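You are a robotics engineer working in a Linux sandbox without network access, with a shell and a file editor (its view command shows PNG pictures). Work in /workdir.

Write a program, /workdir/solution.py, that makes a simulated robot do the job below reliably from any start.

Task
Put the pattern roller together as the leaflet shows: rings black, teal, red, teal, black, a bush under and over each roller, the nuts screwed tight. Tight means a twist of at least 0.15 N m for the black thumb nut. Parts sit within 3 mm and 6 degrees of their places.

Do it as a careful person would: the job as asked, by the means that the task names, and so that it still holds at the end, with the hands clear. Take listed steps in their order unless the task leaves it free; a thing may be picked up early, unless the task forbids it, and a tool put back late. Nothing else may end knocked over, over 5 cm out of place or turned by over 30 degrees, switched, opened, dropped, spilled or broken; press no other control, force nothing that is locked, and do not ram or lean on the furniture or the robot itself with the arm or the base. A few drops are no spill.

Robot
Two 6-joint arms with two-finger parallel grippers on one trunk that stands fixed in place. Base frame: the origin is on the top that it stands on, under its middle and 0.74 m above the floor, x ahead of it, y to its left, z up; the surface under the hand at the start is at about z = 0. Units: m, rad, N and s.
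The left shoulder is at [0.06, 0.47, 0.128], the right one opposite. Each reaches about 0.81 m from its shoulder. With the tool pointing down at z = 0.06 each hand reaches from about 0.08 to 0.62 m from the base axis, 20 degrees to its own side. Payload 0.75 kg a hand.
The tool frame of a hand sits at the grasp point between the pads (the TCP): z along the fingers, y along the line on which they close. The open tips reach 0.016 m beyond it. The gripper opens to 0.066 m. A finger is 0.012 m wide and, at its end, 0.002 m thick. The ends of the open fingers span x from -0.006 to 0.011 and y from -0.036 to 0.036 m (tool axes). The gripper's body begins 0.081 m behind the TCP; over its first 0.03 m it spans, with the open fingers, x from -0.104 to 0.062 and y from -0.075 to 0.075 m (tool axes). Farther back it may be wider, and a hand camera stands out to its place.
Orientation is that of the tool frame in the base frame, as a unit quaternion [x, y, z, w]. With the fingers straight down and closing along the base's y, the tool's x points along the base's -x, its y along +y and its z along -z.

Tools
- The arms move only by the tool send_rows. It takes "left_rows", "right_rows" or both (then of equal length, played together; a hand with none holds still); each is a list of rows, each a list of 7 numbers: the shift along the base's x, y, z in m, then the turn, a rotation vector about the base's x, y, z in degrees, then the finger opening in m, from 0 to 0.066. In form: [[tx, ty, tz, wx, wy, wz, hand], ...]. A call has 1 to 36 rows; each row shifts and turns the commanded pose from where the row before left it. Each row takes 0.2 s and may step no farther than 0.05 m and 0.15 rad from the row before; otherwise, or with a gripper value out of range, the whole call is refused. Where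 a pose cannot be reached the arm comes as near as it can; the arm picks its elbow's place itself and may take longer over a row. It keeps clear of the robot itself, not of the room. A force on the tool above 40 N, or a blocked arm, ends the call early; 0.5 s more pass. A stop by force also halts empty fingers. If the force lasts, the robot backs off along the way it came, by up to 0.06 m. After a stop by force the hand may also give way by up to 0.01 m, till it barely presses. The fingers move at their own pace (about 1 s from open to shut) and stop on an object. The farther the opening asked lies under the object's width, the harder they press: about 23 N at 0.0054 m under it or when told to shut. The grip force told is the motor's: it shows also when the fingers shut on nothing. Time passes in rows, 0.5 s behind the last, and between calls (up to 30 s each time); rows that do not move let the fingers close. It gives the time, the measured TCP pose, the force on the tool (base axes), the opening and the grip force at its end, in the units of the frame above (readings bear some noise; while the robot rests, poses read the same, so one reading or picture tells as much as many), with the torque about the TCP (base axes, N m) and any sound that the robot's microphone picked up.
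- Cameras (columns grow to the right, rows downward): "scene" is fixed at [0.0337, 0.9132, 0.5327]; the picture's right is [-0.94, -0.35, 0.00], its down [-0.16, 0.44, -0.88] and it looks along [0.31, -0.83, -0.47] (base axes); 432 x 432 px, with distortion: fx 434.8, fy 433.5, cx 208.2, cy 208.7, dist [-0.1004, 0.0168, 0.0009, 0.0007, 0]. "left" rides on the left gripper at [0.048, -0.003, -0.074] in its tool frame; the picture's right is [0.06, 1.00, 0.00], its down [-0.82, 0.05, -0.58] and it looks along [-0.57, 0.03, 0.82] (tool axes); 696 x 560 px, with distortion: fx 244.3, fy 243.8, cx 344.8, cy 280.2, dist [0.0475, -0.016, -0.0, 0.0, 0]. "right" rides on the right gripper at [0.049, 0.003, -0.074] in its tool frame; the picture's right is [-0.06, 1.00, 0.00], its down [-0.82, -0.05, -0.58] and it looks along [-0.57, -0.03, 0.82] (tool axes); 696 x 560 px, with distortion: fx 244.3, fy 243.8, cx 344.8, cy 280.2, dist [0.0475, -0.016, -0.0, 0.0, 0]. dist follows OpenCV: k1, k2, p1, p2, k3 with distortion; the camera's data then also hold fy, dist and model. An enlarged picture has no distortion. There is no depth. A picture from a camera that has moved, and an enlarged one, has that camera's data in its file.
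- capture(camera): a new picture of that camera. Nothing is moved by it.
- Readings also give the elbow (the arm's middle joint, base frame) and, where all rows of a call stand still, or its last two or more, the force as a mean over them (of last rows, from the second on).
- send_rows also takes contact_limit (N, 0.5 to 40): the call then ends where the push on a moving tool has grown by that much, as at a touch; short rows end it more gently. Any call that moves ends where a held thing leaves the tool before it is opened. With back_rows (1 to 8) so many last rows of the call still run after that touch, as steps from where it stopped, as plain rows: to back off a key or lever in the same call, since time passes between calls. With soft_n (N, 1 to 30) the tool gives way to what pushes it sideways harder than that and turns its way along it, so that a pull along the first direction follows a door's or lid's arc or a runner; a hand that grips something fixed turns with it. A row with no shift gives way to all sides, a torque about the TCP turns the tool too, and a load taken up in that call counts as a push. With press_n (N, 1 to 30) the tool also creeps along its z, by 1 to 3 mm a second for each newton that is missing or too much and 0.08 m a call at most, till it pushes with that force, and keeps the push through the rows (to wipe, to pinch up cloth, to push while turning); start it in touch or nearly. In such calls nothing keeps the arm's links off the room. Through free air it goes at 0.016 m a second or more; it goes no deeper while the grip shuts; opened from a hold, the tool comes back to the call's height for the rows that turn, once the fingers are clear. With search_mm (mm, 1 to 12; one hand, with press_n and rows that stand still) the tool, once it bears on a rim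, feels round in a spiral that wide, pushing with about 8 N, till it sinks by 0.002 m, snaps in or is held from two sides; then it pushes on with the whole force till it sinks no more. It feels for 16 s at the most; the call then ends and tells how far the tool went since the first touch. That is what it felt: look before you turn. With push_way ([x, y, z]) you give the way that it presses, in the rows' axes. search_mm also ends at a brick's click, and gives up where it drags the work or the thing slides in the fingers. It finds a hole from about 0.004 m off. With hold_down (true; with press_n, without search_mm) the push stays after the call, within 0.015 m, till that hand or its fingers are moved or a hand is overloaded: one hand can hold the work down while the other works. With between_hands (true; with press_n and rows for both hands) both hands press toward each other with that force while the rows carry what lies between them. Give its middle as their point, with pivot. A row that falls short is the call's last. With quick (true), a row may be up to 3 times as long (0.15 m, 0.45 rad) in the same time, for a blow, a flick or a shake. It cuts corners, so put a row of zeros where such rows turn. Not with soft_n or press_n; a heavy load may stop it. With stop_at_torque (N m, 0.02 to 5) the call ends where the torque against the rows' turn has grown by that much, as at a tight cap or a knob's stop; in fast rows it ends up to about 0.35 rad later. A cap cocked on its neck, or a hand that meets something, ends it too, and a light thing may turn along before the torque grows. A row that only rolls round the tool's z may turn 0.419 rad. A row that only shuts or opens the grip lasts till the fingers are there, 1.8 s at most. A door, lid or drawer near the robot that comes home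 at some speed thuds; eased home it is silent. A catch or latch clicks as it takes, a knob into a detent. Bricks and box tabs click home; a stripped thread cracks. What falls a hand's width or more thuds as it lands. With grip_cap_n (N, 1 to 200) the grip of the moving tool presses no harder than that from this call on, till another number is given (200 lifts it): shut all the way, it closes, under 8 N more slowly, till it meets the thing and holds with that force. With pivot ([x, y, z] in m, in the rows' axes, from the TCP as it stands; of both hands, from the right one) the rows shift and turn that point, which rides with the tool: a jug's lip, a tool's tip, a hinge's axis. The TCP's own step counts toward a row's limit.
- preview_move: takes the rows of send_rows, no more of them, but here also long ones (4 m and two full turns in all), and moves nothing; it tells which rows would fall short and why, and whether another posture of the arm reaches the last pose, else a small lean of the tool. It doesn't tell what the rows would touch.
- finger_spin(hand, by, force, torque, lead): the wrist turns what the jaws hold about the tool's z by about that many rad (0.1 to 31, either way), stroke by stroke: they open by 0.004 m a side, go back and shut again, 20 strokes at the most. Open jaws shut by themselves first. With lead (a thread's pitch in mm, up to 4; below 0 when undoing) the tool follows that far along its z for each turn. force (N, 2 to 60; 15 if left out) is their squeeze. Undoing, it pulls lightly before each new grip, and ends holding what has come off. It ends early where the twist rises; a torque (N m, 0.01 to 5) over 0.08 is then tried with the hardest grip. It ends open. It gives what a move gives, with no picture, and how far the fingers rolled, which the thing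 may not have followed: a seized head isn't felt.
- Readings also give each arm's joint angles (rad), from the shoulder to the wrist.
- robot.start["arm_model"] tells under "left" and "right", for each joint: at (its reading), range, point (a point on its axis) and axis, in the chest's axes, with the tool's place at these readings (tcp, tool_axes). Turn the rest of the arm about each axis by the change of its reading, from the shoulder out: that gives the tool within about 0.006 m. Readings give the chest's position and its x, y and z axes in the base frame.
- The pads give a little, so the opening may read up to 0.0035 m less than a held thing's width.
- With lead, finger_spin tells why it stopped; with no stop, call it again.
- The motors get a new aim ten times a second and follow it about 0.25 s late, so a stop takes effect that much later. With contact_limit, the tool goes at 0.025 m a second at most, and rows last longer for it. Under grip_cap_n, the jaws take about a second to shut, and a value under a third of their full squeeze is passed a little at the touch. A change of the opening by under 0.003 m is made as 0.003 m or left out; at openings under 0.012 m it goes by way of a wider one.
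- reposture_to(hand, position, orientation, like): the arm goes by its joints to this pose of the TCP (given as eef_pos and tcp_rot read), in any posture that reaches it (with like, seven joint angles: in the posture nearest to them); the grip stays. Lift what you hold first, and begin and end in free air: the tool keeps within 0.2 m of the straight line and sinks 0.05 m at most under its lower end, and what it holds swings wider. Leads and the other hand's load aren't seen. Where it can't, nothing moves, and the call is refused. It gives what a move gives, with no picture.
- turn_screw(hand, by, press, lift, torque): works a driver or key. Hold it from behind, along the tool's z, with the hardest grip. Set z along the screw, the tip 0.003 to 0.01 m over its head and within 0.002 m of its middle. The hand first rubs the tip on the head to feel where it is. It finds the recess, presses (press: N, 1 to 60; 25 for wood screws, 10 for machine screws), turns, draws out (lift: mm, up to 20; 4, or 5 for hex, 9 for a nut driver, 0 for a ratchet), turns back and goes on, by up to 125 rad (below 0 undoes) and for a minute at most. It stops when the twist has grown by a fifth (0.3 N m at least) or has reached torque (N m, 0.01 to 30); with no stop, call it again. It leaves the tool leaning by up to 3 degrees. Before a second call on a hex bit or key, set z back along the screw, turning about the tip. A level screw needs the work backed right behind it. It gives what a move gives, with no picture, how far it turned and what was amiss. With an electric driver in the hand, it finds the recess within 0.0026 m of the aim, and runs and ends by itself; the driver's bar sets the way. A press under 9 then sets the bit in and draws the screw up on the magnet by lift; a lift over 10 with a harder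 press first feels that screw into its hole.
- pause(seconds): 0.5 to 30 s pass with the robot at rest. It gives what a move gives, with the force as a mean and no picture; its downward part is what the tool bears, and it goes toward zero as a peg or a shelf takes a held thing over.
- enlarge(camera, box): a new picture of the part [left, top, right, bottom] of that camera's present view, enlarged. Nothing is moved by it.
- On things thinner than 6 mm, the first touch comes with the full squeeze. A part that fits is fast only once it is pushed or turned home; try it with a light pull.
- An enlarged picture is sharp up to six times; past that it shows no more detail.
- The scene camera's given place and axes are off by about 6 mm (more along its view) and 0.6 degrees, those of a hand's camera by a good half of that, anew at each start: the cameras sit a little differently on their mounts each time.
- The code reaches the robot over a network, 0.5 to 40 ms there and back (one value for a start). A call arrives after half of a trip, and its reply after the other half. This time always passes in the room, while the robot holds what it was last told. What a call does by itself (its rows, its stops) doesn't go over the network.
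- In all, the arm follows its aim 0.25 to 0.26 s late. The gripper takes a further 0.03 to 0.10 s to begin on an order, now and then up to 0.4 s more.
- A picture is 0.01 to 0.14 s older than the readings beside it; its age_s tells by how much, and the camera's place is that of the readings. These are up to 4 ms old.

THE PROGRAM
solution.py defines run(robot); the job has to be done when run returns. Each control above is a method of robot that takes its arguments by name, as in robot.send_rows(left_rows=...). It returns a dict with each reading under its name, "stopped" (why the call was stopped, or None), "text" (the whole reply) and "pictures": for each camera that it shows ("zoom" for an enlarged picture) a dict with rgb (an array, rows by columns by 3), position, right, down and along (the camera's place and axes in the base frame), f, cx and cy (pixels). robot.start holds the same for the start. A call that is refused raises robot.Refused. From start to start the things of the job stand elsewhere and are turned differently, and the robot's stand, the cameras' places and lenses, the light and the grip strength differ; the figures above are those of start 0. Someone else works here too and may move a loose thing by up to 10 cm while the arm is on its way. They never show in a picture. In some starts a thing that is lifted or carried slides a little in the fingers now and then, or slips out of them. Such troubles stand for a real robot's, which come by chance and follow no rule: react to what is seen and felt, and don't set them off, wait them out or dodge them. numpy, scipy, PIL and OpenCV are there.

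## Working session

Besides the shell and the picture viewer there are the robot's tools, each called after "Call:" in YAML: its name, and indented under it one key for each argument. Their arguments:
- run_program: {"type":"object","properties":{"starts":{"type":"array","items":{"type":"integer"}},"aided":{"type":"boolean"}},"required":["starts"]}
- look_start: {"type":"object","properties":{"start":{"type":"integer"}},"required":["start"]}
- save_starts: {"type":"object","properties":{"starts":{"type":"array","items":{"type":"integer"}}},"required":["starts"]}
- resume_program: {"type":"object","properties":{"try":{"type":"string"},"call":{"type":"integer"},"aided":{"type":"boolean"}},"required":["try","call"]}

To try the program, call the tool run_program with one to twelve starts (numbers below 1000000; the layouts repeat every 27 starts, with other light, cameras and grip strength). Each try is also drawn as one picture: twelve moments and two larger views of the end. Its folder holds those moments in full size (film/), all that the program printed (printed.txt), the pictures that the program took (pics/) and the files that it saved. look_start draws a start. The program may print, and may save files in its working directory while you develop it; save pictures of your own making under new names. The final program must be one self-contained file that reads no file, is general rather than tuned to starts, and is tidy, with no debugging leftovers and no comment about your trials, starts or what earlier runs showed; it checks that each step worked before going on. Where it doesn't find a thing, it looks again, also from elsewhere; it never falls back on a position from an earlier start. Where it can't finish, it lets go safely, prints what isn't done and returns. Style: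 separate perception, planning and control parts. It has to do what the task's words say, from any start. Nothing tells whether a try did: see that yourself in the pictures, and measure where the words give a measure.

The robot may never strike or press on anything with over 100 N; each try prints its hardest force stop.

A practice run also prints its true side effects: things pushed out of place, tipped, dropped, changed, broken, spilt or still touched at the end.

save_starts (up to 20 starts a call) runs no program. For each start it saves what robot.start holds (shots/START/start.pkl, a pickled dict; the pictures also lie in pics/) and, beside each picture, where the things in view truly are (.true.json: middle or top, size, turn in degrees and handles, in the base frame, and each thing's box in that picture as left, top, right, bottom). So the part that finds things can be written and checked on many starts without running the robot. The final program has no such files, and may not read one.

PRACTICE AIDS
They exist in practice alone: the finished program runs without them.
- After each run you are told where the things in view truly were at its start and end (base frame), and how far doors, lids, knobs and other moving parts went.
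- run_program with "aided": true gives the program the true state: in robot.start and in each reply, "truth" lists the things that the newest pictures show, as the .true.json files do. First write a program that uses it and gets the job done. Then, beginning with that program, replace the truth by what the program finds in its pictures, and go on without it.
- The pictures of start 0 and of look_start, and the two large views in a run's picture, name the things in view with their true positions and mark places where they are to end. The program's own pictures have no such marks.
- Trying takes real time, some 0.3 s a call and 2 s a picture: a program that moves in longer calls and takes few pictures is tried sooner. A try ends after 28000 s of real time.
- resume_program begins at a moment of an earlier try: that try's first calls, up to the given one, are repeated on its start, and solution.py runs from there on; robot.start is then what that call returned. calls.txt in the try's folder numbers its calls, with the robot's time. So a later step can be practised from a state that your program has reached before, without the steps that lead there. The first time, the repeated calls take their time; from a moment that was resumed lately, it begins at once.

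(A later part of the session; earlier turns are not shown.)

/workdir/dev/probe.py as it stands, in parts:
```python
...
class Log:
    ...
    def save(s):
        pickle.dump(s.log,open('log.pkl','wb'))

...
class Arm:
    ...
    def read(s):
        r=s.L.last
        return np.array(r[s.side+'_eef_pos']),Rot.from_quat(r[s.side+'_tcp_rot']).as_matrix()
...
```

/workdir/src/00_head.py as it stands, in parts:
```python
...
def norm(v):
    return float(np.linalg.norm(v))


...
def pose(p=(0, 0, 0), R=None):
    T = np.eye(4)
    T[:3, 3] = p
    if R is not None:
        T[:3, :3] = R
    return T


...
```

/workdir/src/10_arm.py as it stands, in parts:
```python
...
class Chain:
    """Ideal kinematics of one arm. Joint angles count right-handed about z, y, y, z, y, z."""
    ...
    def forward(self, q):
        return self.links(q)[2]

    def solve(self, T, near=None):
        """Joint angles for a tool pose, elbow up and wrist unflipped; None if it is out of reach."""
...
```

```bash
cd /workdir; cat > /tmp/a.py <<'E'
import pickle,sys
for f in ('00_head','10_arm'): exec(open(f'/workdir/src/{f}.py').read())
np.set_printoptions(precision=4,suppress=True,linewidth=170)
s=pickle.load(open('shots/2/start.pkl','rb'))
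print(s.keys())
for side in('left','right'):
    m=s['arm_model'][side]; 
    for k,v in m.items(): print(k,np.array(v).tolist())
    C=Chain(m,np.array(s['chest position']))
    print(vars(C))
    q=np.array(s[side+'_joint angles'])[MOVING_JOINTS]*C.signs
    print(C.forward(q),s[side+'_eef_pos'])
    print(C.solve(pose((0.33,0,0.215),np.diag([-1.,1,-1]))))
E
python3 /tmp/a.py; cat dev/geo3.py dev/geo5.py dev/geo2.py dev/geo1.py dev/mont.py; cat runs/012_start2/out.txt | tail -5
```

```text
dict_keys(['stopped', 'text', 'time_s', 'left_eef_pos', 'left_tcp_rot', 'left_wrist_force', 'left_torque', 'left_width', 'left_finger_force', 'left_joint angles', 'left_elbow', 'right_eef_pos', 'right_tcp_rot', 'right_wrist_force', 'right_torque', 'right_width', 'right_finger_force', 'right_joint angles', 'right_elbow', 'chest position', 'chest axes', 'pictures', 'arm_model'])
at [1.04371, 0.21799, 0.00017, 1.04545, -0.00017, 1.89874, 1.0383]
range [[-3.05433, 3.05433], [-1.81514, 1.22173], [0.0, 0.0], [0.03491, 3.10669], [-3.05433, 3.05433], [-1.8326, 2.19911], [-3.05433, 3.05433]]
point [[0.06, 0.47, -0.048], [0.06, 0.47, 0.0], [0.06, 0.47, 0.0], [0.1219, 0.3637, 0.2801], [0.2178, 0.1989, 0.3406], [0.2657, 0.1166, 0.3708], [0.2647, 0.1184, 0.2661]]
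axis [[0.0, 0.0, -1.0], [0.8642, 0.5031, 0.0], [0.0, 0.0, 0.0], [0.8642, 0.5031, 0.0], [-0.4795, 0.8237, -0.3026], [0.8642, 0.5031, 0.0001], [0.0102, -0.0178, 0.9998]]
slides [False, False, False, False, False, False, False]
tcp [0.2638, 0.1201, 0.1711]
tool_axes [[-0.9999, 0.0045, 0.0095], [0.0046, 0.9998, 0.0178], [-0.0094, 0.0178, -0.9998]]
{'signs': array([-1.,  1.,  1., -1.,  1., -1.]), 'limits': array([[-3.0543,  3.0543],
       [-1.8151,  1.2217],
       [ 0.0349,  3.1067],
       [-3.0543,  3.0543],
       [-1.8326,  2.1991],
       [-3.0543,  3.0543]]), 'shoulder': array([0.0599, 0.47  , 0.128 ]), 'upper': 0.30592043083128656, 'lean': np.float64(0.19581478908267227), 'fore': 0.29993889377671584, 'tool': 0.19973970561708554}
[[-0.9999  0.0061 -0.0103  0.2634]
 [ 0.0059  0.9998  0.0176  0.1201]
 [ 0.0104  0.0176 -0.9998  0.2993]
 [ 0.      0.      0.      1.    ]] [0.2638, 0.1202, 0.2993]
None
at [1.05366, 0.30753, 0.0, 0.92328, 0.00157, 1.93348, 1.04493]
range [[-3.05433, 3.05433], [-1.81514, 1.22173], [0.0, 0.0], [0.03491, 3.10669], [-3.05433, 3.05433], [-1.8326, 2.19911], [-3.05433, 3.05433]]
point [[0.06, -0.47, -0.048], [0.06, -0.47, 0.0], [0.06, -0.47, 0.0], [0.133, -0.3417, 0.2679], [0.2262, -0.1778, 0.3346], [0.2728, -0.0959, 0.368], [0.2715, -0.0979, 0.2632]]
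axis [[0.0, 0.0, 1.0], [-0.8692, 0.4944, 0.0], [0.0, 0.0, 0.0], [-0.8692, 0.4944, 0.0], [0.4661, 0.8195, 0.3334], [-0.8695, 0.494, 0.0015], [-0.0125, -0.0191, -0.9997]]
slides [False, False, False, False, False, False, False]
tcp [0.2704, -0.0997, 0.1683]
tool_axes [[-0.9999, -0.0084, 0.0119], [-0.0086, 0.9998, -0.0189], [-0.0117, -0.019, -0.9998]]
{'signs': array([1., 1., 1., 1., 1., 1.]), 'limits': array([[-3.0543,  3.0543],
       [-1.8151,  1.2217],
       [ 0.0349,  3.1067],
       [-3.0543,  3.0543],
       [-1.8326,  2.1991],
       [-3.0543,  3.0543]]), 'shoulder': array([ 0.0599, -0.47  ,  0.128 ]), 'upper': 0.3058762821795767, 'lean': np.float64(0.19608375622565327), 'fore': 0.29996948178106386, 'tool': 0.19975056946101555}
[[-0.9999 -0.0098 -0.0127  0.2699]
 [-0.0096  0.9998 -0.0186 -0.0997]
 [ 0.0129 -0.0184 -0.9997  0.2965]
 [ 0.      0.      0.      1.    ]] [0.2706, -0.0999, 0.2963]
None
exec(open('/workdir/dev/geo1.py').read().split("if __name__")[0])
sys.path.insert(0,'/workdir/dev'); import kin
D=pickle.load(open('dev/poses.pkl','rb'))
def basis(d,terms):
    p,R,P,A=d['K'].fk(d['q']); c=d['told'][:3,3]
    Jm=np.array([np.r_[np.cross(A[i],c-P[i]),A[i]] for i in range(6)]).T
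    # gravity torque with rough masses
    ms=[(1,(P[1]+P[2])/2,0.8),(2,(P[2]+P[3])/2,0.35),(3,(P[3]+P[4])/2,0.4),(4,(P[4]+P[5])/2,0.12),(5,p-R[:,2]*0.11-R[:,0]*0.02,0.7)]
    tg=np.array([sum(A[j]@np.cross(x-P[j],[0,0,-9.81*m]) for k,x,m in ms if k>=j) for j in range(6)])
    tf=np.array([A[j]@(np.cross(p-P[j],d['F'])+d['M']) for j in range(6)])
    cols=[];pr=[];nm=[]
    def add(n,M,s): cols.append(M); pr.extend(np.broadcast_to(s,M.shape[1])); nm.append((n,M.shape[1]))
    add('off',Jm,0.08)
    Z=np.zeros((3,3))
    add('eye',np.block([[R,Z],[Z,R]]),[.003]*3+[.006]*3)
    if 'base' in terms: add('base',np.block([[np.eye(3),-skew(c-P[0])],[Z,np.eye(3)]]),[.004]*3+[.01]*3)
    if 'grav' in terms: add('grav',Jm*tg,0.02)
    if 'gain' in terms: add('gain',Jm*(d['q']-[.7,0,1.6,0,1.7,0]),0.02)
    if 'fric' in terms: add('fric',Jm*np.tanh(tf/np.array([1.5,1.5,1,.2,.2,.05])),0.005)
    if 'ecc' in terms: add('s',Jm*np.sin(d['q']),0.01); add('c',Jm*np.cos(d['q']),0.01)
    if 'link' in terms:
        for j in (1,2,3,4,5): add('l%d'%j,np.block([[unit(P[j]-P[j-1])[:,None]],[np.zeros((3,1))]]),.003)
    return np.hstack(cols),np.array(pr),nm
for terms in ([],['base'],['grav'],['gain'],['fric'],['grav','base'],['grav','gain','base'],['grav','fric','base'],['grav','fric','gain','ecc','base','link']):
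    R=[];LOO=[]
    for k,ds in D.items():
        ds=[d for d in ds if d['score']>0.6]
        B=[basis(d,terms) for d in ds]; y=[gap(d['told'],d['true']) for d in ds]
        W=[np.linalg.inv(np.linalg.inv(d['info']*4+spread(.01,.07))+np.linalg.inv(spread(.0005,.002))) for d in ds]
        H=sum(b[0].T@w@b[0] for b,w in zip(B,W))+np.diag(1/B[0][1]**2); g=sum(b[0].T@w@v for b,w,v in zip(B,W,y))
        x=np.linalg.solve(H,g)
        for b,w,v,d in zip(B,W,y,ds):
            if np.sqrt(np.diag(np.linalg.inv(w))[:3].max())<0.0009:
                xi=np.linalg.solve(H-b[0].T@w@b[0],g-b[0].T@w@v); LOO.append(v-b[0]@xi); R.append(v-b[0]@x)
        if terms==['grav','fric','base']:
            i=0;t=''
            for n,m in B[0][2]: t+=f' {n} {(x[i:i+m]*1e3).round(0)}'; i+=m
            print('   ',k,len(ds),t)
    R=np.array(R);LOO=np.array(LOO); sc=np.r_[[1e3]*3,[1/DEG]*3]
    print(terms,'rms',R.std(0)*sc,'loo',LOO.std(0)*sc)
exec(open("/workdir/dev/geo2.py").read().rsplit("if __name__",1)[0])
from scipy.optimize import least_squares
d='runs/011_start2/pics/'
L=pickle.load(open('runs/011_start2/log.pkl','rb'))
def mount(r,P,side): return inverse(pose(r[side+'_eef_pos'],Rotation.from_quat(r[side+'_tcp_rot']).as_matrix()))@View(P).told
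M=mount(L[0][2],loadpic(d+'000_left.png'),'left')
class Fingers:
    spacing=5; contrast=0.15; solids=[]
    def __init__(s,w,g): s.w=w; s.g=g
    def edges(s,eye,step):
        g=s.g*MM; rows=[]
        for k in(-1,1):
            P=lambda x,y,z: np.array([x,k*(s.w/2+y),z])
            A,B=P(g[0],g[1],.016),P(g[2],g[1],.016); F=P(g[3],g[4],-.035); O=P(g[0]+g[8],g[1]+g[5],.016); N=P(g[6],g[7],-.025)
            rows+=[line(A*.9+B*.1,B*.9+A*.1,-k*EY,DARK,step/2) if s.n is None else lin(A*.9+B*.1,B*.9+A*.1,-k*EY,8),lin(B*.97+F*.03,F,-k*EY,30),lin(O*.95+N*.05,N,EX,30)]
        return np.vstack(rows)
    n=1
def lin(a,b,o,n): return line(a,b,o,DARK,norm(b-a)/(n+.5))
g=np.array([7.6,0,-1.9,-22,6,2,16.3,12,0.])
W={'021_left':.066,'022_zoom':.066,'024_left':.0439,'025_zoom':.0439,'027_left':.0221,'028_zoom':.0221}
V={k:View(loadpic(d+k+'.png'),M) for k in W}
T=pose([0,-.0035,.0085])
for reach in(10,5,3,2):
    S=[]
    for k,v in V.items():
        rows=Fingers(W[k],g).edges(None,1); s=Sighting(v,Fingers(W[k],g),T,reach,()); m,w=s.match(T,reach*.6)
        idx=[np.argmin(np.linalg.norm(rows[:,:3]-p,axis=1)) for p in s.points]
        S.append((k,v,idx,s.uv+m[:,None]*s.normal,s.normal,w))
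    g0=g.copy()
    def res(x):
        gg=x[:9]; TT=pose([0,x[9],x[10]],turn(x[11:14]))
        return np.concatenate([((v.project(apply(TT,Fingers(W[k],gg).edges(None,1)[idx,:3]))-u)*n).sum(1)*np.sqrt(w) for k,v,idx,u,n,w in S]+[x[11:14]/.006,[(gg[5]-2),gg[8],gg[1]*3]])
    o=least_squares(res,np.r_[g,T[1:3,3],0,0,0],loss='soft_l1',x_scale=np.r_[[1]*9,[.001]*5]); g=o.x[:9]; T=pose([0,*o.x[9:11]],turn(o.x[11:14]))
    print(g,o.x[9:11]*1e3,o.x[11:]/DEG,o.fun.std())
R=[]
for f in sorted(glob.glob('shots/*/start.pkl')):
    r=pickle.load(open(f,'rb'))
    for side in('left','right'):
        P=r['pictures'][side]; v=View(P,mount(r,P,side)); ft=fit_shape([v],Fingers(r[side+'_width'],g),pose(),spread(.006,.004),[30,15,6,3],pivot=v.eye)
        R.append([*gap(pose(),ft.T)[:3]*1e3,*gap(pose(),ft.T)[3:]/DEG,ft.score])
R=np.array(R); ok=R[:,6]>0.5; print(ok.mean(),np.median(R[ok],0),R[ok].std(0),np.abs(R[ok]).max(0))
# small moves
k=[i for i,l in enumerate(L) if l[0]=='enlarge'][9:]; files=sorted(glob.glob(d+'*_zoom.png'))[9:]
v=View(loadpic(d+'047_left.png')); T0=pose([.33,.04,0]); pr=spread(.01,.07)
f=fit_shape([v],Static(0),nudged(T0,np.array([0,0,0,.05,0,-.12]),v.eye),pr,[40,24,12,6],pivot=v.eye); f=fit_shape([v],Static(1),f.T,pr,[4,3,3],pivot=v.eye); print(f.score)
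class Cage(Static):
    def edges(s,eye,step):
        r=stadium(.053,.02,.039,BLUE,step*.7); r[:,2]-=np.where(((eye-r[:,:3])*r[:,6:9]).sum(1)>0,.005,0)
        return np.vstack([r,box_edges(eye,s.jig,YELLOW,step,None),box_edges(eye,s.post,ANY,step,None)]+[limbs(eye,.004,.039,.154,ANY,step,0,y) for y in(0,.053)]+[limbs(eye,.003,.155,.167,ANY,step/2,0,y) for y in(0,.053,-.053)])
Tc=f.T;O=[]
for i,fn in zip(k,files):
    v=View(loadpic(fn)); f=fit_shape([v],Cage(1),Tc,spread(.003,.01),[10,5,3,2],pivot=apply(Tc,[0,.053,.168])); Tc=f.T
    last=L[i-1][2]; O.append([*apply(Tc,[0,.053,.168])*1e3,*turn_vector(Tc[:3,:3])/DEG,*np.array(last['left_eef_pos'])*1e3,*last['left_wrist_force'],f.score])
O=np.array(O); O[:,:9]-=O[:,:9].mean(0); print(O)
Image.fromarray(np.hstack([draw(v,Cage(1),Tc),draw(V['025_zoom'],Fingers(.0439,g),T)])).save('pics/m.png')
exec(open('/workdir/dev/geo1.py').read().split("if __name__")[0])
sys.path.insert(0,'/workdir/dev'); import kin
class Static:
    spacing=7; contrast=0.1
    board=Box([-.145,-.44,0],[.185,.40,.014]); jig=Box([-.036,-.09,.014],[.036,.09,.034])
    post=Box([-.006,-.059,.039],[.006,-.047,.154])
    solids=[jig,post,Cylinder(.004,.039,.154),Cylinder(.004,.039,.154,0,.053)]
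    def __init__(s,fine): s.fine=fine
    def edges(s,eye,step):
        c=np.array([[-.145,-.44],[.185,-.44],[.185,.40],[-.145,.40]]); outs=[-EY,EX,EY,-EX]; rows=[]
        for i in range(4):
            a,b=c[i],c[(i+1)%4]
            near=(eye[:2]-a)@outs[i][:2]>0
            rows.append(line([*a,.014],[*b,.014],outs[i],LIGHT,step*1.5))
        rows.append(stadium(.053,.02,.039,BLUE,step*.7))
        r=stadium(.053,.02,.031,BLUE,step*.7); r[:,0]+=.125; 
        r[:,2]-=np.where(((eye-r[:,:3])*r[:,6:9]).sum(1)>0,.005,0); rows.append(r)
        r=rows[-2]; r[:,2]-=np.where(((eye-r[:,:3])*r[:,6:9]).sum(1)>0,.005,0)
        if s.fine:
            rows.append(box_edges(eye,s.jig,YELLOW,step,None))
            rows.append(box_edges(eye,s.post,ANY,step,None))
            rows+=[limbs(eye,.004,.039,.154,ANY,step,0,y) for y in(0,.053)]
        return np.vstack(rows)
if __name__=='__main__':
  out={}; ims=[]
  for s in (2,23,20):
    L=pickle.load(open(f'runs/007_start{s}/log.pkl','rb'))
    K={a:kin.Kin(L[0][2]['arm_model'][a]) for a in('left','right')}
    masks={}
    for side in K:
        A=np.array([np.array(Image.open(f).convert('L')) for f in glob.glob(f'runs/007_start{s}/pics/*_{side}.png')])
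        m=(np.percentile(A,85,axis=0)<75).astype(np.uint8); m[:200]=0; m[300:,:170]=1; m[300:,540:]=1
        masks[side]=1-cv2.dilate(m,np.ones((9,9),np.uint8))
    last=L[0][2]; files=sorted(glob.glob(f'runs/007_start{s}/pics/*.png'))[3:]
    for i,l in enumerate(L):
        if l[0]=='send_rows': last=l[2]
        if l[0]!='capture': continue
        side=l[1]['camera']; v=View(loadpic(files.pop(0))); v.free=masks[side]
        T0=pose([.33,.04,0]); pr=spread(.01,.07)
        f=fit_shape([v],Static(0),T0,pr,[40,24,12,6],pivot=v.eye)
        f=fit_shape([v],Static(1),f.T,pr,[4,3,3],expected=T0,pivot=v.eye)
        Tc=T0@inverse(f.T)@v.T
        q=np.array(last[side+'_joint angles'])[kin.J]
        Tt=pose(last[side+'_eef_pos'],Rotation.from_quat(last[side+'_tcp_rot']).as_matrix())
        g=gap(Tt,Tc@inverse(v.T)@Tt)
        sd=np.sqrt(np.diag(np.linalg.inv(f.information*4+pr)))
        out.setdefault((s,side),[]).append(dict(q=q,told=v.T,true=Tc,tcp=Tt,info=f.information,score=f.score,F=last[side+'_wrist_force'],M=last[side+'_torque'],K=K[side]))
        if s==2: print(side[0],'%.2f %d'%(f.score,f.count),'q',q,'d',(g[:3]*1e3).round(1),(g[3:]/DEG).round(1),'tool',(Tt[:3,:3].T@g[3:]/DEG).round(1),'sd %.1f %.2f'%(sd[:3].max()*1e3,sd[3:].max()/DEG))
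        if s==2 and i%25<2: ims.append(draw(v,Static(1),f.T))
  pickle.dump(out,open('dev/poses.pkl','wb'))
  Image.fromarray(np.hstack(ims[:2])).save('pics/m.png')
import sys,glob,pickle,json
for f in ('00_head','20_fit'): exec(open(f'/workdir/src/{f}.py').read())
from PIL import Image
np.set_printoptions(precision=2,suppress=True,linewidth=170)
def loadpic(path):
    P=json.load(open(path[:-4]+'.json')); P['rgb']=np.array(Image.open(path).convert('RGB')); return P
def draw(v,shape,T,img=None,scale=1,screens=(),reach=3):
    img=cv2.resize(v.rgb,None,fx=scale,fy=scale,interpolation=cv2.INTER_CUBIC) if img is None else img
    s=Sighting(v,shape,T,reach,screens)
    if len(s.points):
        m,w=s.match(T,2.0)
        for u,ww in zip(s.uv,w): cv2.circle(img,tuple(np.round(((u+0.5)*scale-0.5)*16).astype(int)),16,(0,255,0) if ww>0.3 else (255,0,255),-1,cv2.LINE_AA,4)
    return img
class Plate:
    spacing=5; contrast=0.08; solids=[]
    def edges(s,eye,step): return stadium(0.053,0.02,0,BLUE,step)
if __name__=='__main__':
    v=View(loadpic('runs/004_start8/pics/006_zoom.png'))
    # hand-picked points
    h=0.053
    X=np.array([[0,-h,.039],[0,0,.039],[0,h,.039],[0,-h,.168],[.125,-h,.031],[.125,0,.031],[.125,h,.031]])+[0.344,0.026,0]
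    uv=np.array([[163,197],[324,195],[488,188],[169,401],[168,484],[294,481],[422,478.]])
    from scipy.optimize import least_squares
    T0=v.T
    def res(x):
        v.T=nudged(T0,x); return (v.project(X)-uv).ravel()
    o=least_squares(res,np.zeros(6)); print(o.fun,o.x[:3]*1e3,o.x[3:]/DEG)
    for name,u,z in [('jig',[47,89],.034),('jig',[628,62],.034),('jig',[64,296],.034),('jigfoot',[52,74],.014),('jigfoot',[612,47],.014),('plate end',[105,198],.039),('plate end',[551,180],.039),('plate side',[330,132],.039),('plate side',[300,251],.039),('blk',[200,419],.026),('blk',[221,419],.026),('blk',[369,415],.026),('blk',[394,415],.026),('blk',[202,525],.026),('post',[146,357],.154),('post',[194,356],.154)]:
        print(name,(v.on_level(u,z)-[0.344,0.026,0])*1e3)
import sys,glob
from PIL import Image, ImageDraw
def mont(files,out,cols=2,scale=1.0,gain=1.0):
    ims=[Image.open(f).convert('RGB') for f in files]
    w=int(max(i.width for i in ims)*scale); h=int(max(i.height for i in ims)*scale)
    W=Image.new('RGB',(w*cols,h*((len(ims)+cols-1)//cols)))
    for k,(m,f) in enumerate(zip(ims,files)):
        if gain!=1: m=m.point(lambda v:int(255*(v/255)**(1/gain)))
        m=m.resize((int(m.width*scale),int(m.height*scale)),Image.LANCZOS); ImageDraw.Draw(m).text((3,3),f.split('/')[-1],fill=(255,255,0))
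        W.paste(m,((k%cols)*w,(k//cols)*h))
    W.save(out)
if __name__=='__main__':
    run=glob.glob(f'/workdir/runs/{sys.argv[1]}*')[0]
    fs=[glob.glob(f'{run}/pics/{int(i):03d}_*.png')[0] for i in sys.argv[2].split(',')]
    mont(fs,'/workdir/pics/m.png',int(sys.argv[3]) if len(sys.argv)>3 else 2,float(sys.argv[4]) if len(sys.argv)>4 else 1,float(sys.argv[5]) if len(sys.argv)>5 else 1)
down1mm dq [ 1.4 17.9 -1.1 -0.   0.4 -4.6] dp [ 1.4 -0.8 -8. ] F [8.9, -13.7, 3.5] t 71.6
left t 72.6 cmd [0.3 0.1 0.3] err mm [ 2.  -1.3 -9.7] deg [1.1 0.7 0.1] F [0.9, 0.7, -6.1] w 0.066
left t 74.7 cmd [0.2 0.4 0.3] err mm [2.9 1.  2.8] deg [-0.7 -0.2  0.3] F [4.3, -2.3, 5.2] w 0.066
right t 77.4 cmd [0.3 0.  0.3] err mm [ -9.2 -39.8   5.8] deg [ 0.3 -0.1  0.3] F [-5.4, -10.0, -5.1] w 0.066
right t 78.3 cmd [0.3 0.  0.2] err mm [ -8.2 -38.   -1.7] deg [-0.3  0.3  0.3] F [10.0, 16.7, 6.3] w 0.066
```

```bash
cd /workdir; ls shots/2 shots/2/pics; python3 - <<'E'
import json,glob,collections
d=json.load(open(glob.glob('shots/2/pics/*scene*.true.json')[0]))
print(type(d)); 
L=d if isinstance(d,list) else d.get('things',d)
for t in L: print(t)
names=collections.Counter()
for s in range(27):
    S=set()
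    for f in glob.glob(f'shots/{s}/pics/*.true.json'):
        d=json.load(open(f)); L=d if isinstance(d,list) else d.get('things',d)
        S|={t['name'] for t in L}
    names.update(S)
print(names)
E
```

```text
shots/2:
pics
start.pkl

shots/2/pics:
000_left.json
000_left.png
000_left.true.json
000_right.json
000_right.png
000_right.true.json
000_scene.json
000_scene.png
000_scene.true.json
<class 'dict'>
{'name': 'white bush', 'centre': [0.448, -0.064, 0.019], 'size': [0.022, 0.022, 0.009], 'yaw': -67.0, 'tilt': 0, 'foot_top_z': [0.014, 0.023], 'box': [230, 133, 239, 143]}
{'name': 'white bush', 'centre': [0.436, 0.283, 0.019], 'size': [0.022, 0.022, 0.009], 'yaw': 14.0, 'tilt': 0, 'foot_top_z': [0.014, 0.023], 'box': [114, 210, 123, 220]}
{'name': 'white bush', 'centre': [0.488, 0.43, 0.019], 'size': [0.022, 0.022, 0.009], 'yaw': -170.0, 'tilt': 0, 'foot_top_z': [0.014, 0.023], 'box': [51, 225, 61, 235]}
{'name': 'white bush', 'centre': [0.438, 0.326, 0.019], 'size': [0.022, 0.022, 0.009], 'yaw': -4.0, 'tilt': 0, 'foot_top_z': [0.014, 0.023], 'box': [98, 219, 108, 229]}
{'name': 'foam feed roller', 'centre': [0.469, -0.128, 0.062], 'size': [0.048, 0.048, 0.096], 'yaw': -15.0, 'tilt': 0, 'foot_top_z': [0.014, 0.11], 'box': [240, 93, 264, 129]}
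{'name': 'black stripe ring', 'centre': [0.283, 0.448, 0.018], 'size': [0.054, 0.054, 0.013], 'yaw': -113.0, 'tilt': 25, 'foot_top_z': [-0.003, 0.039], 'box': [81, 294, 102, 319]}
{'name': 'teal dot ring', 'centre': [0.227, 0.186, 0.023], 'size': [0.054, 0.054, 0.017], 'yaw': 163.0, 'tilt': 0, 'foot_top_z': [0.014, 0.031], 'box': [187, 253, 211, 276]}
{'name': 'red leaf ring', 'centre': [0.341, 0.338, 0.032], 'size': [0.054, 0.054, 0.036], 'yaw': -113.0, 'tilt': 0, 'foot_top_z': [0.014, 0.05], 'box': [105, 247, 130, 271]}
{'name': 'teal dot ring', 'centre': [0.176, 0.328, 0.019], 'size': [0.054, 0.054, 0.017], 'yaw': -152.0, 'tilt': 24, 'foot_top_z': [-0.004, 0.042], 'box': [161, 307, 172, 327]}
{'name': 'black stripe ring', 'centre': [0.38, 0.177, 0.021], 'size': [0.054, 0.054, 0.013], 'yaw': 161.0, 'tilt': 0, 'foot_top_z': [0.014, 0.027], 'box': [156, 199, 178, 222]}
{'name': 'roller handle', 'centre': [0.265, -0.277, 0.07], 'size': [0.146, 0.029, 0.115], 'yaw': -90.0, 'tilt': 1, 'foot_top_z': [0.011, 0.13], 'box': [318, 126, 376, 171]}
{'name': 'blue side plate', 'centre': [0.455, 0.04, 0.029], 'size': [0.146, 0.04, 0.005], 'yaw': -90.0, 'tilt': 0, 'foot_top_z': [0.026, 0.031], 'box': [172, 137, 224, 175]}
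{'name': 'black thumb nut', 'centre': [0.452, -0.396, 0.024], 'size': [0.024, 0.024, 0.02], 'yaw': 47.0, 'tilt': 0, 'foot_top_z': [0.014, 0.034]}
{'name': 'black thumb nut', 'centre': [0.318, -0.176, 0.024], 'size': [0.024, 0.024, 0.02], 'yaw': 2.0, 'tilt': 0, 'foot_top_z': [0.014, 0.034], 'box': [296, 151, 305, 160]}
{'name': 'black thumb nut', 'centre': [0.209, -0.29, 0.024], 'size': [0.024, 0.024, 0.02], 'yaw': -119.0, 'tilt': 0, 'foot_top_z': [0.014, 0.034], 'box': [357, 161, 367, 171]}
{'name': 'roller cage', 'centre': [0.33, 0.04, 0.094], 'size': [0.146, 0.04, 0.148], 'yaw': -90.0, 'tilt': 0, 'foot_top_z': [0.02, 0.168]}
Counter({'white bush': 27, 'red leaf ring': 27, 'black thumb nut': 27, 'foam feed roller': 27, 'blue side plate': 27, 'roller handle': 27, 'black stripe ring': 27, 'teal dot ring': 27, 'roller cage': 24, 'roller board': 7, 'cork block': 3})
```

View /workdir/start0/pics/000_scene.png

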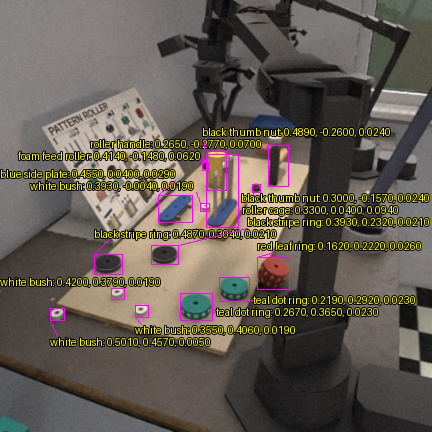

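```bash
cd /workdir; cat > dev/truth.py <<'E'
import json,glob,numpy as np
def truth(s):
    out=[]
    for f in sorted(glob.glob(f'/workdir/shots/{s}/pics/*.true.json')):
        d=json.load(open(f)); L=d if isinstance(d,list) else d.get('things',d)
        for t in L:
            if not any(o['name']==t['name'] and np.linalg.norm(np.subtract(o['centre'],t['centre']))<.004 for o in out): out.append(t)
    return out
def layout(k):
    out=[]
    for s in range(k,120,27):
        for t in truth(s):
            if not any(o['name']==t['name'] and np.linalg.norm(np.subtract(o['centre'],t['centre']))<.008 for o in out): out.append(t)
    return out
E
cat > /tmp/a.py <<'E'
import sys; sys.path.insert(0,'dev')
from truth import *
import cv2
from PIL import Image
S=440
W=np.full((5*215,6*290+100,3),255,np.uint8)
W=np.full((7*215,4*470,3),255,np.uint8)
col={'white bush':(150,150,150),'red leaf ring':(220,0,0),'black thumb nut':(120,0,160),'foam feed roller':(220,180,0),'black stripe ring':(0,0,0),'teal dot ring':(0,160,160)}
for k in range(27):
    ox,oy=(k%4)*470,(k//4)*215
    P=lambda x,y:(int(ox+(0.52-y)*S),int(oy+(0.59-x)*S))
    cv2.rectangle(W,P(.185,-.4),P(.515,.44),(200,170,120),1); cv2.rectangle(W,P(.294,-.05),P(.366,.13),(200,170,0),1)
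    cv2.putText(W,str(k),(ox+2,oy+20),0,.6,(0,0,0),1)
    L=layout(k)
    for t in L:
        c=t['centre']
        if t['name'] in col:
            cv2.circle(W,P(*c[:2]),int(t['size'][0]/2*S),col[t['name']],-1)
            if t['tilt']>5: cv2.putText(W,str(t['tilt']),P(c[0]+.01,c[1]-.03),0,.4,(0,0,255),1)
        elif t['name']!='roller board':
            a=np.radians(t['yaw']); u=np.array([np.cos(a),np.sin(a)])*t['size'][0]/2; v=np.array([-np.sin(a),np.cos(a)])*t['size'][1]/2
            cv2.polylines(W,[np.array([P(*(c[:2]+i*u+j*v)) for i,j in((1,1),(1,-1),(-1,-1),(-1,1))])],True,(0,0,200) if 'handle' not in t['name'] else (140,70,0),1)
            if 'handle' in t['name']: cv2.circle(W,P(*(c[:2]-u*.85)),4,(140,70,0),-1); cv2.putText(W,str(t['tilt']),P(c[0]+.02,c[1]-.03),0,.4,(140,70,0),1)
    if len([t for t in L if t['name'] in col])!=13: print(k,len([t for t in L if t['name'] in col]))
Image.fromarray(W).save('pics/m.png')
E
python3 /tmp/a.py
```

```text
(no output)
```

View /workdir/pics/m.png

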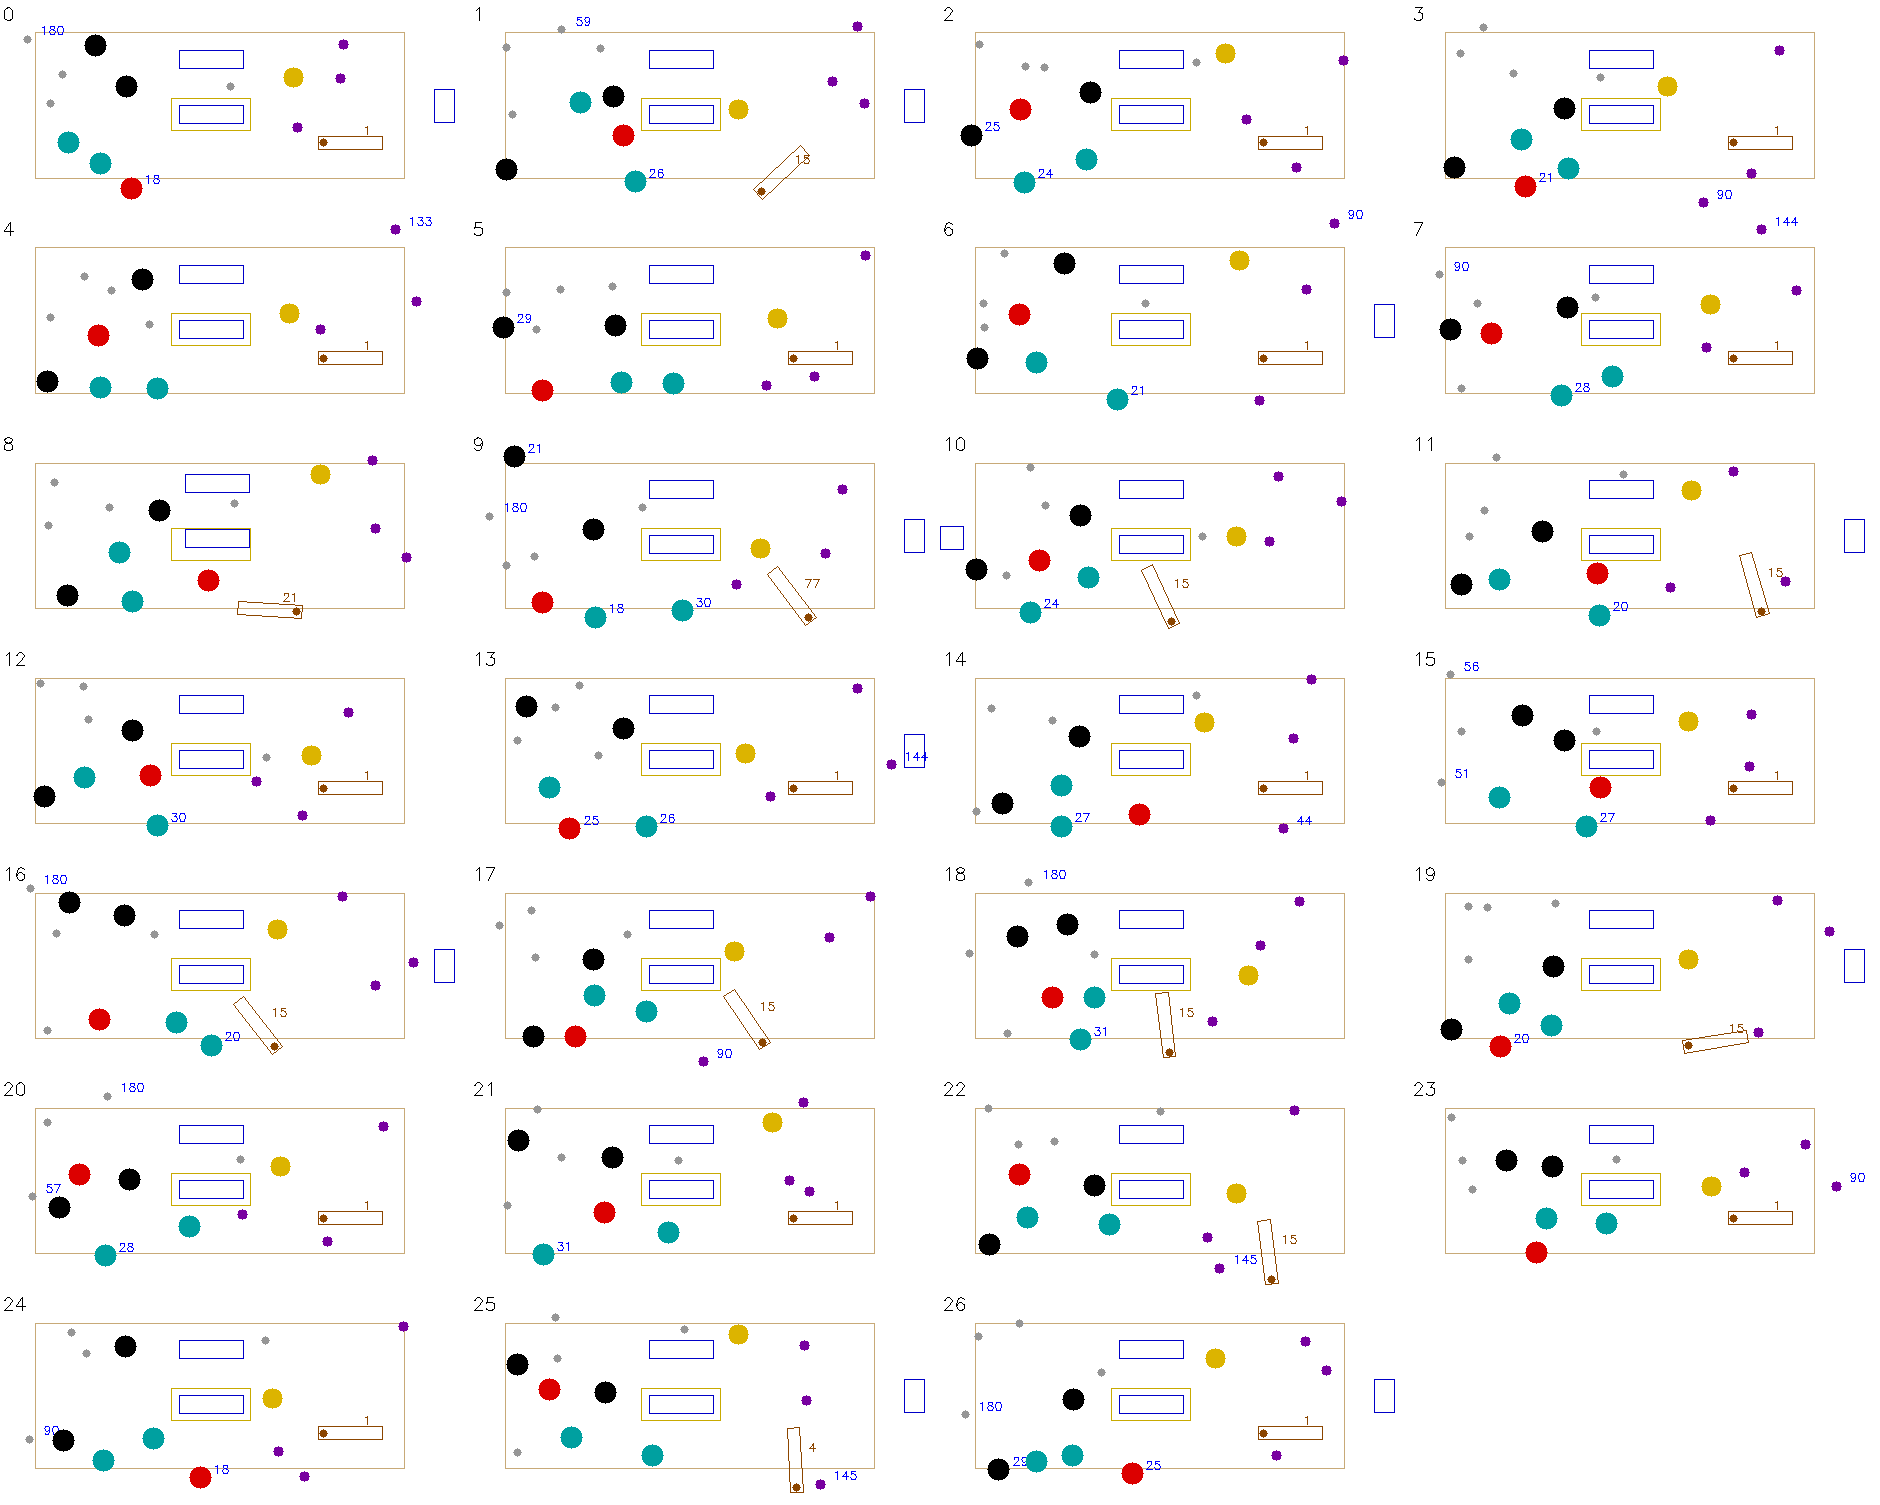

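```bash
cd /workdir; python3 dev/geo3.py 2>&1 | tail -16; python3 dev/mont.py 006 $(ls runs/006_start22/pics | grep zoom.png | cut -c1-3 | head -12 | tr '\n' ',' | sed 's/,$//') 4 0.6; cat runs/012_start2/out.txt | head -40
```

```text
[] rms [1.59 1.71 1.54 0.18 0.24 0.2 ] loo [1.79 1.92 1.64 0.21 0.27 0.22]
['base'] rms [1.07 1.31 0.97 0.16 0.2  0.17] loo [1.28 1.53 1.08 0.18 0.23 0.19]
['grav'] rms [1.52 1.58 1.25 0.19 0.21 0.19] loo [1.73 1.79 1.38 0.22 0.24 0.21]
['gain'] rms [1.32 1.47 1.25 0.18 0.21 0.19] loo [1.53 1.7  1.36 0.21 0.24 0.22]
['fric'] rms [1.62 1.64 1.47 0.18 0.24 0.16] loo [1.86 1.88 1.65 0.21 0.27 0.17]
['grav', 'base'] rms [1.04 1.31 0.94 0.15 0.18 0.17] loo [1.27 1.56 1.07 0.18 0.22 0.19]
['grav', 'gain', 'base'] rms [0.98 1.28 0.9  0.15 0.17 0.14] loo [1.22 1.56 1.06 0.18 0.21 0.17]
    (2, 'left') 16  off [ -8.  -3. -13.  37. -36. 121.] eye [  2.   3. -12.  -1.  -4.  -1.] base [-4.  1. -5. -6. -8.  0.] grav [  0.   0.   5.  -2.  -8. -17.] fric [ 1.  1. -0.  1.  1.  1.]
    (2, 'right') 22  off [ 12.  -6.  36. -33.   9.  13.] eye [-2. -2. -2.  2. -1.  0.] base [  6.   1.  -2.  -2. -12.   0.] grav [  0.   0.  -6.   8.   4. -13.] fric [ 0.  1. -0.  0. -0.  2.]
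    (23, 'left') 22  off [  7. -13. -26. -19.  12. -31.] eye [ 2. -3. -2. -0.  4.  1.] base [ 2. -1. -7.  3.  2. -0.] grav [  0.   0.   6.  -5. -10. -18.] fric [ 0.  3. -1.  1.  1.  1.]
    (23, 'right') 21  off [ -9.  -6.  33.  43. -30.  15.] eye [-0.  3. -4.  4. -7. -1.] base [  0.  -3.  -2.   8. -13.  -0.] grav [  0.   0.  -4.  13.   3. -16.] fric [ 1.  2. -0. -0. -0.  1.]
    (20, 'left') 22  off [  7. -10.   4. -15. -17.  22.] eye [-2.  0. -1. -1. -8. -0.] base [-1. -0. -6.  3. -6. -0.] grav [ 0.  1.  1. -5. -4. -5.] fric [-2.  2. -1.  0.  1.  2.]
    (20, 'right') 22  off [-3. -3. 17. 20. 18. 69.] eye [ 4.  6. -4. -1. -2. -1.] base [  6.  -0.  -2.   4. -11.  -0.] grav [ 0.  0. -3. 10.  2. -2.] fric [ 1.  0.  0.  1. -1.  3.]
['grav', 'fric', 'base'] rms [1.04 1.28 0.91 0.15 0.18 0.12] loo [1.3  1.55 1.11 0.19 0.23 0.14]
['grav', 'fric', 'gain', 'ecc', 'base', 'link'] rms [0.93 1.16 0.85 0.15 0.17 0.12] loo [1.25 1.49 1.18 0.19 0.23 0.2 ]
right t 2.1 cmd [ 0.2 -0.4  0.3] err mm [-1.7 -0.5  7.3] deg [ 0.6 -0.1  0. ] F [3.7, 2.8, 6.3] w 0.066
left t 3.3 cmd [0.3 0.1 0.3] err mm [-3.  -1.1  2.1] deg [0.3 0.3 0.1] F [-9.0, 12.4, -8.3] w 0.066
left t 4.2 cmd [0.3 0.1 0.2] err mm [-0.3 -3.4 -6. ] deg [ 0.9  0.7 -0.1] F [8.0, -13.9, 4.6] w 0.066
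[-949.3  374.6 1098.4    0.  1668.5 -949.3] [-953.8  399.8 1079.4   -0.5 1682.4 -951.9] [-955.  400. 1079.   -2. 1682. -951.]
[ 0. -1.  1.  0. -1.  0.]
rnd dq [-3.5 19.1 -9.9 -3.7  9.7 -6.3] dp [-1.1 -2.5 -5.9] F [9.1, -12.6, 3.8] t 4.9
back dq [ -3.8 -16.9  14.8  -6.5 -10.5  -6.4] dp [-3.6 -0.2  3.4] F [0.9, -3.8, 3.5] t 6.3
hold dq [ -3.4 -16.8  18.   -5.8  -9.3  -4. ] dp [-3.8  0.6  2.4] F [1.6, -3.0, 3.3] t 7.0
rnd dq [ -1.2 -12.5  18.6   2.    3.6  -4. ] dp [-3.1  3.9  0.3] F [-8.0, 11.1, -5.3] t 7.7
back dq [ 5.5  7.  18.8 -1.2 -0.2  5.4] dp [ 0.3  3.5 -8.8] F [2.2, -2.6, -2.2] t 9.1
hold dq [ 5.6  6.2 18.3 -2.4 -0.6  3.4] dp [ 0.2  3.3 -8.3] F [3.7, -4.3, -2.2] t 9.8
rnd dq [ 1.2  9.3  9.6 -1.7  8.1  5.4] dp [-1.1  2.1 -7.3] F [-0.7, 1.8, -5.4] t 10.5
back dq [ 1.  14.2 -0.6 -1.2  2.  -3.1] dp [ 0.7 -0.6 -6.4] F [9.3, -13.3, 4.6] t 11.9
hold dq [ 0.4 12.9  1.4  0.5  0.1 -3.6] dp [ 0.7 -0.5 -6.4] F [9.9, -12.9, 4.2] t 12.6
rnd dq [ -3.3  -7.5   5.6 -10.1  -3.2  -4.7] dp [-3.4 -1.3  1.8] F [2.0, -4.3, 3.7] t 13.3
back dq [ 5.6 12.9  3.1 -1.1 -0.4  1.5] dp [ 2.3  0.9 -6.9] F [9.8, -12.6, 4.3] t 14.7
hold dq [ 4.8 11.6  5.4  0.5 -2.6  2.8] dp [ 2.2  0.9 -7. ] F [9.9, -12.2, 4.2] t 15.4
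rnd dq [-1.5  9.6 18.2 -1.3  1.3 -1.6] dp [-2.3  1.5 -9.9] F [-0.5, -0.5, -3.6] t 16.1
back dq [ 5.5 11.5  6.9 -3.9 -3.3  1.2] dp [ 1.7  0.7 -7.4] F [9.7, -12.0, 3.7] t 17.4
hold dq [ 4.8 10.5  8.8 -2.3 -5.3  0.6] dp [ 1.7  0.7 -7.5] F [9.2, -11.7, 4.5] t 18.2
rnd dq [ 9.  10.8 11.4 -8.8 -5.8 -4.1] dp [ 2.1  1.3 -8.4] F [8.2, -9.9, 2.1] t 18.9
back dq [ -2.2 -10.   24.6   0.7 -10.1   1.9] dp [-2.5  2.  -2.7] F [-6.0, 8.4, -4.6] t 20.2
hold dq [ -2.2 -10.   24.6   0.7 -10.1   1.9] dp [-2.5  2.  -2.7] F [-4.0, 5.6, -2.5] t 21.0
rnd dq [ 8.7 -8.9 13.4 -7.7 -6.1 -5. ] dp [1.  3.  0.1] F [3.8, -4.6, 3.4] t 21.7
osc6 dq [ 6.  -0.   9.8 -0.2  0.2  2. ] dp [ 1.2  3.  -2.9] F [-4.1, 6.0, -4.3] t 24.0
rnd dq [ -2.4 -10.3   5.9  -0.2  -8.1  -1.4] dp [-1.1 -0.5  2.9] F [-2.1, 0.7, 2.3] t 25.0
osc12 dq [ -0.9   0.1   6.6  -5.1 -10.4   0.7] dp [-0.6 -1.6 -2. ] F [5.0, -5.9, 3.5] t 28.9
rnd dq [ -4.5 -15.5  13.2   1.2 -11.5 -13.4] dp [-2.2 -0.2  3.3] F [0.5, -1.4, 3.7] t 29.6
osc12 dq [  1.9   3.   19.4   0.9 -10.8  -2. ] dp [ 0.3  1.4 -7.2] F [1.1, -3.0, -1.6] t 33.5
rnd dq [ 5.9 -4.5 10.5 -8.5 -5.1  3.8] dp [ 0.2  1.6 -1.1] F [4.5, -5.3, 4.2] t 34.3
osc12 dq [ 4.1 -3.3  6.8 -2.5  3.3 -0.2] dp [-0.1  2.5 -0.5] F [-3.9, 6.5, -3.2] t 38.3
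rnd dq [ 3.5 13.2  1.3  4.1 -6.2  5.4] dp [ 3.2 -0.4 -6.4] F [10.4, -12.8, 4.3] t 39.0
slow8 dq [ 3.7  5.1 10.1 -0.9 -9.7 -0.4] dp [ 1.6  0.4 -5.4] F [9.1, -11.9, 4.9] t 43.0
rnd dq [ -4.2 -13.9   0.7   5.4   1.7  -3.6] dp [-1.6  0.7  6.2] F [-1.2, -0.3, 2.9] t 43.7
slow8 dq [ 2.2  0.7 10.   0.2 -3.5 -1.8] dp [ 0.3  1.4 -3.3] F [-1.0, 2.3, -2.4] t 47.6
rnd dq [ -3.4  10.3   6.   -1.5  -4.2 -10. ] dp [-1.2 -1.6 -6.5] F [8.3, -13.3, 4.8] t 48.4
slow8 dq [ 1.4 12.3  1.5 -1.4 -5.5 -2.7] dp [ 1.4 -1.3 -6.2] F [9.9, -11.9, 4.3] t 52.3
back dq [ 0.7 12.7  2.3  0.9 -3.4 -3.2] dp [ 1.2 -0.8 -6.6] F [8.7, -12.8, 3.9] t 53.6
down1 dq [ 1.2  9.1  6.7 -0.7 -3.  -2.8] dp [ 0.4  0.2 -6.2] F [9.5, -12.3, 3.3] t 54.4
down1 dq [ 1.2 10.4  4.9 -0.7 -2.5 -2.8] dp [ 0.5  0.  -6.3] F [8.7, -12.3, 3.4] t 55.1
```

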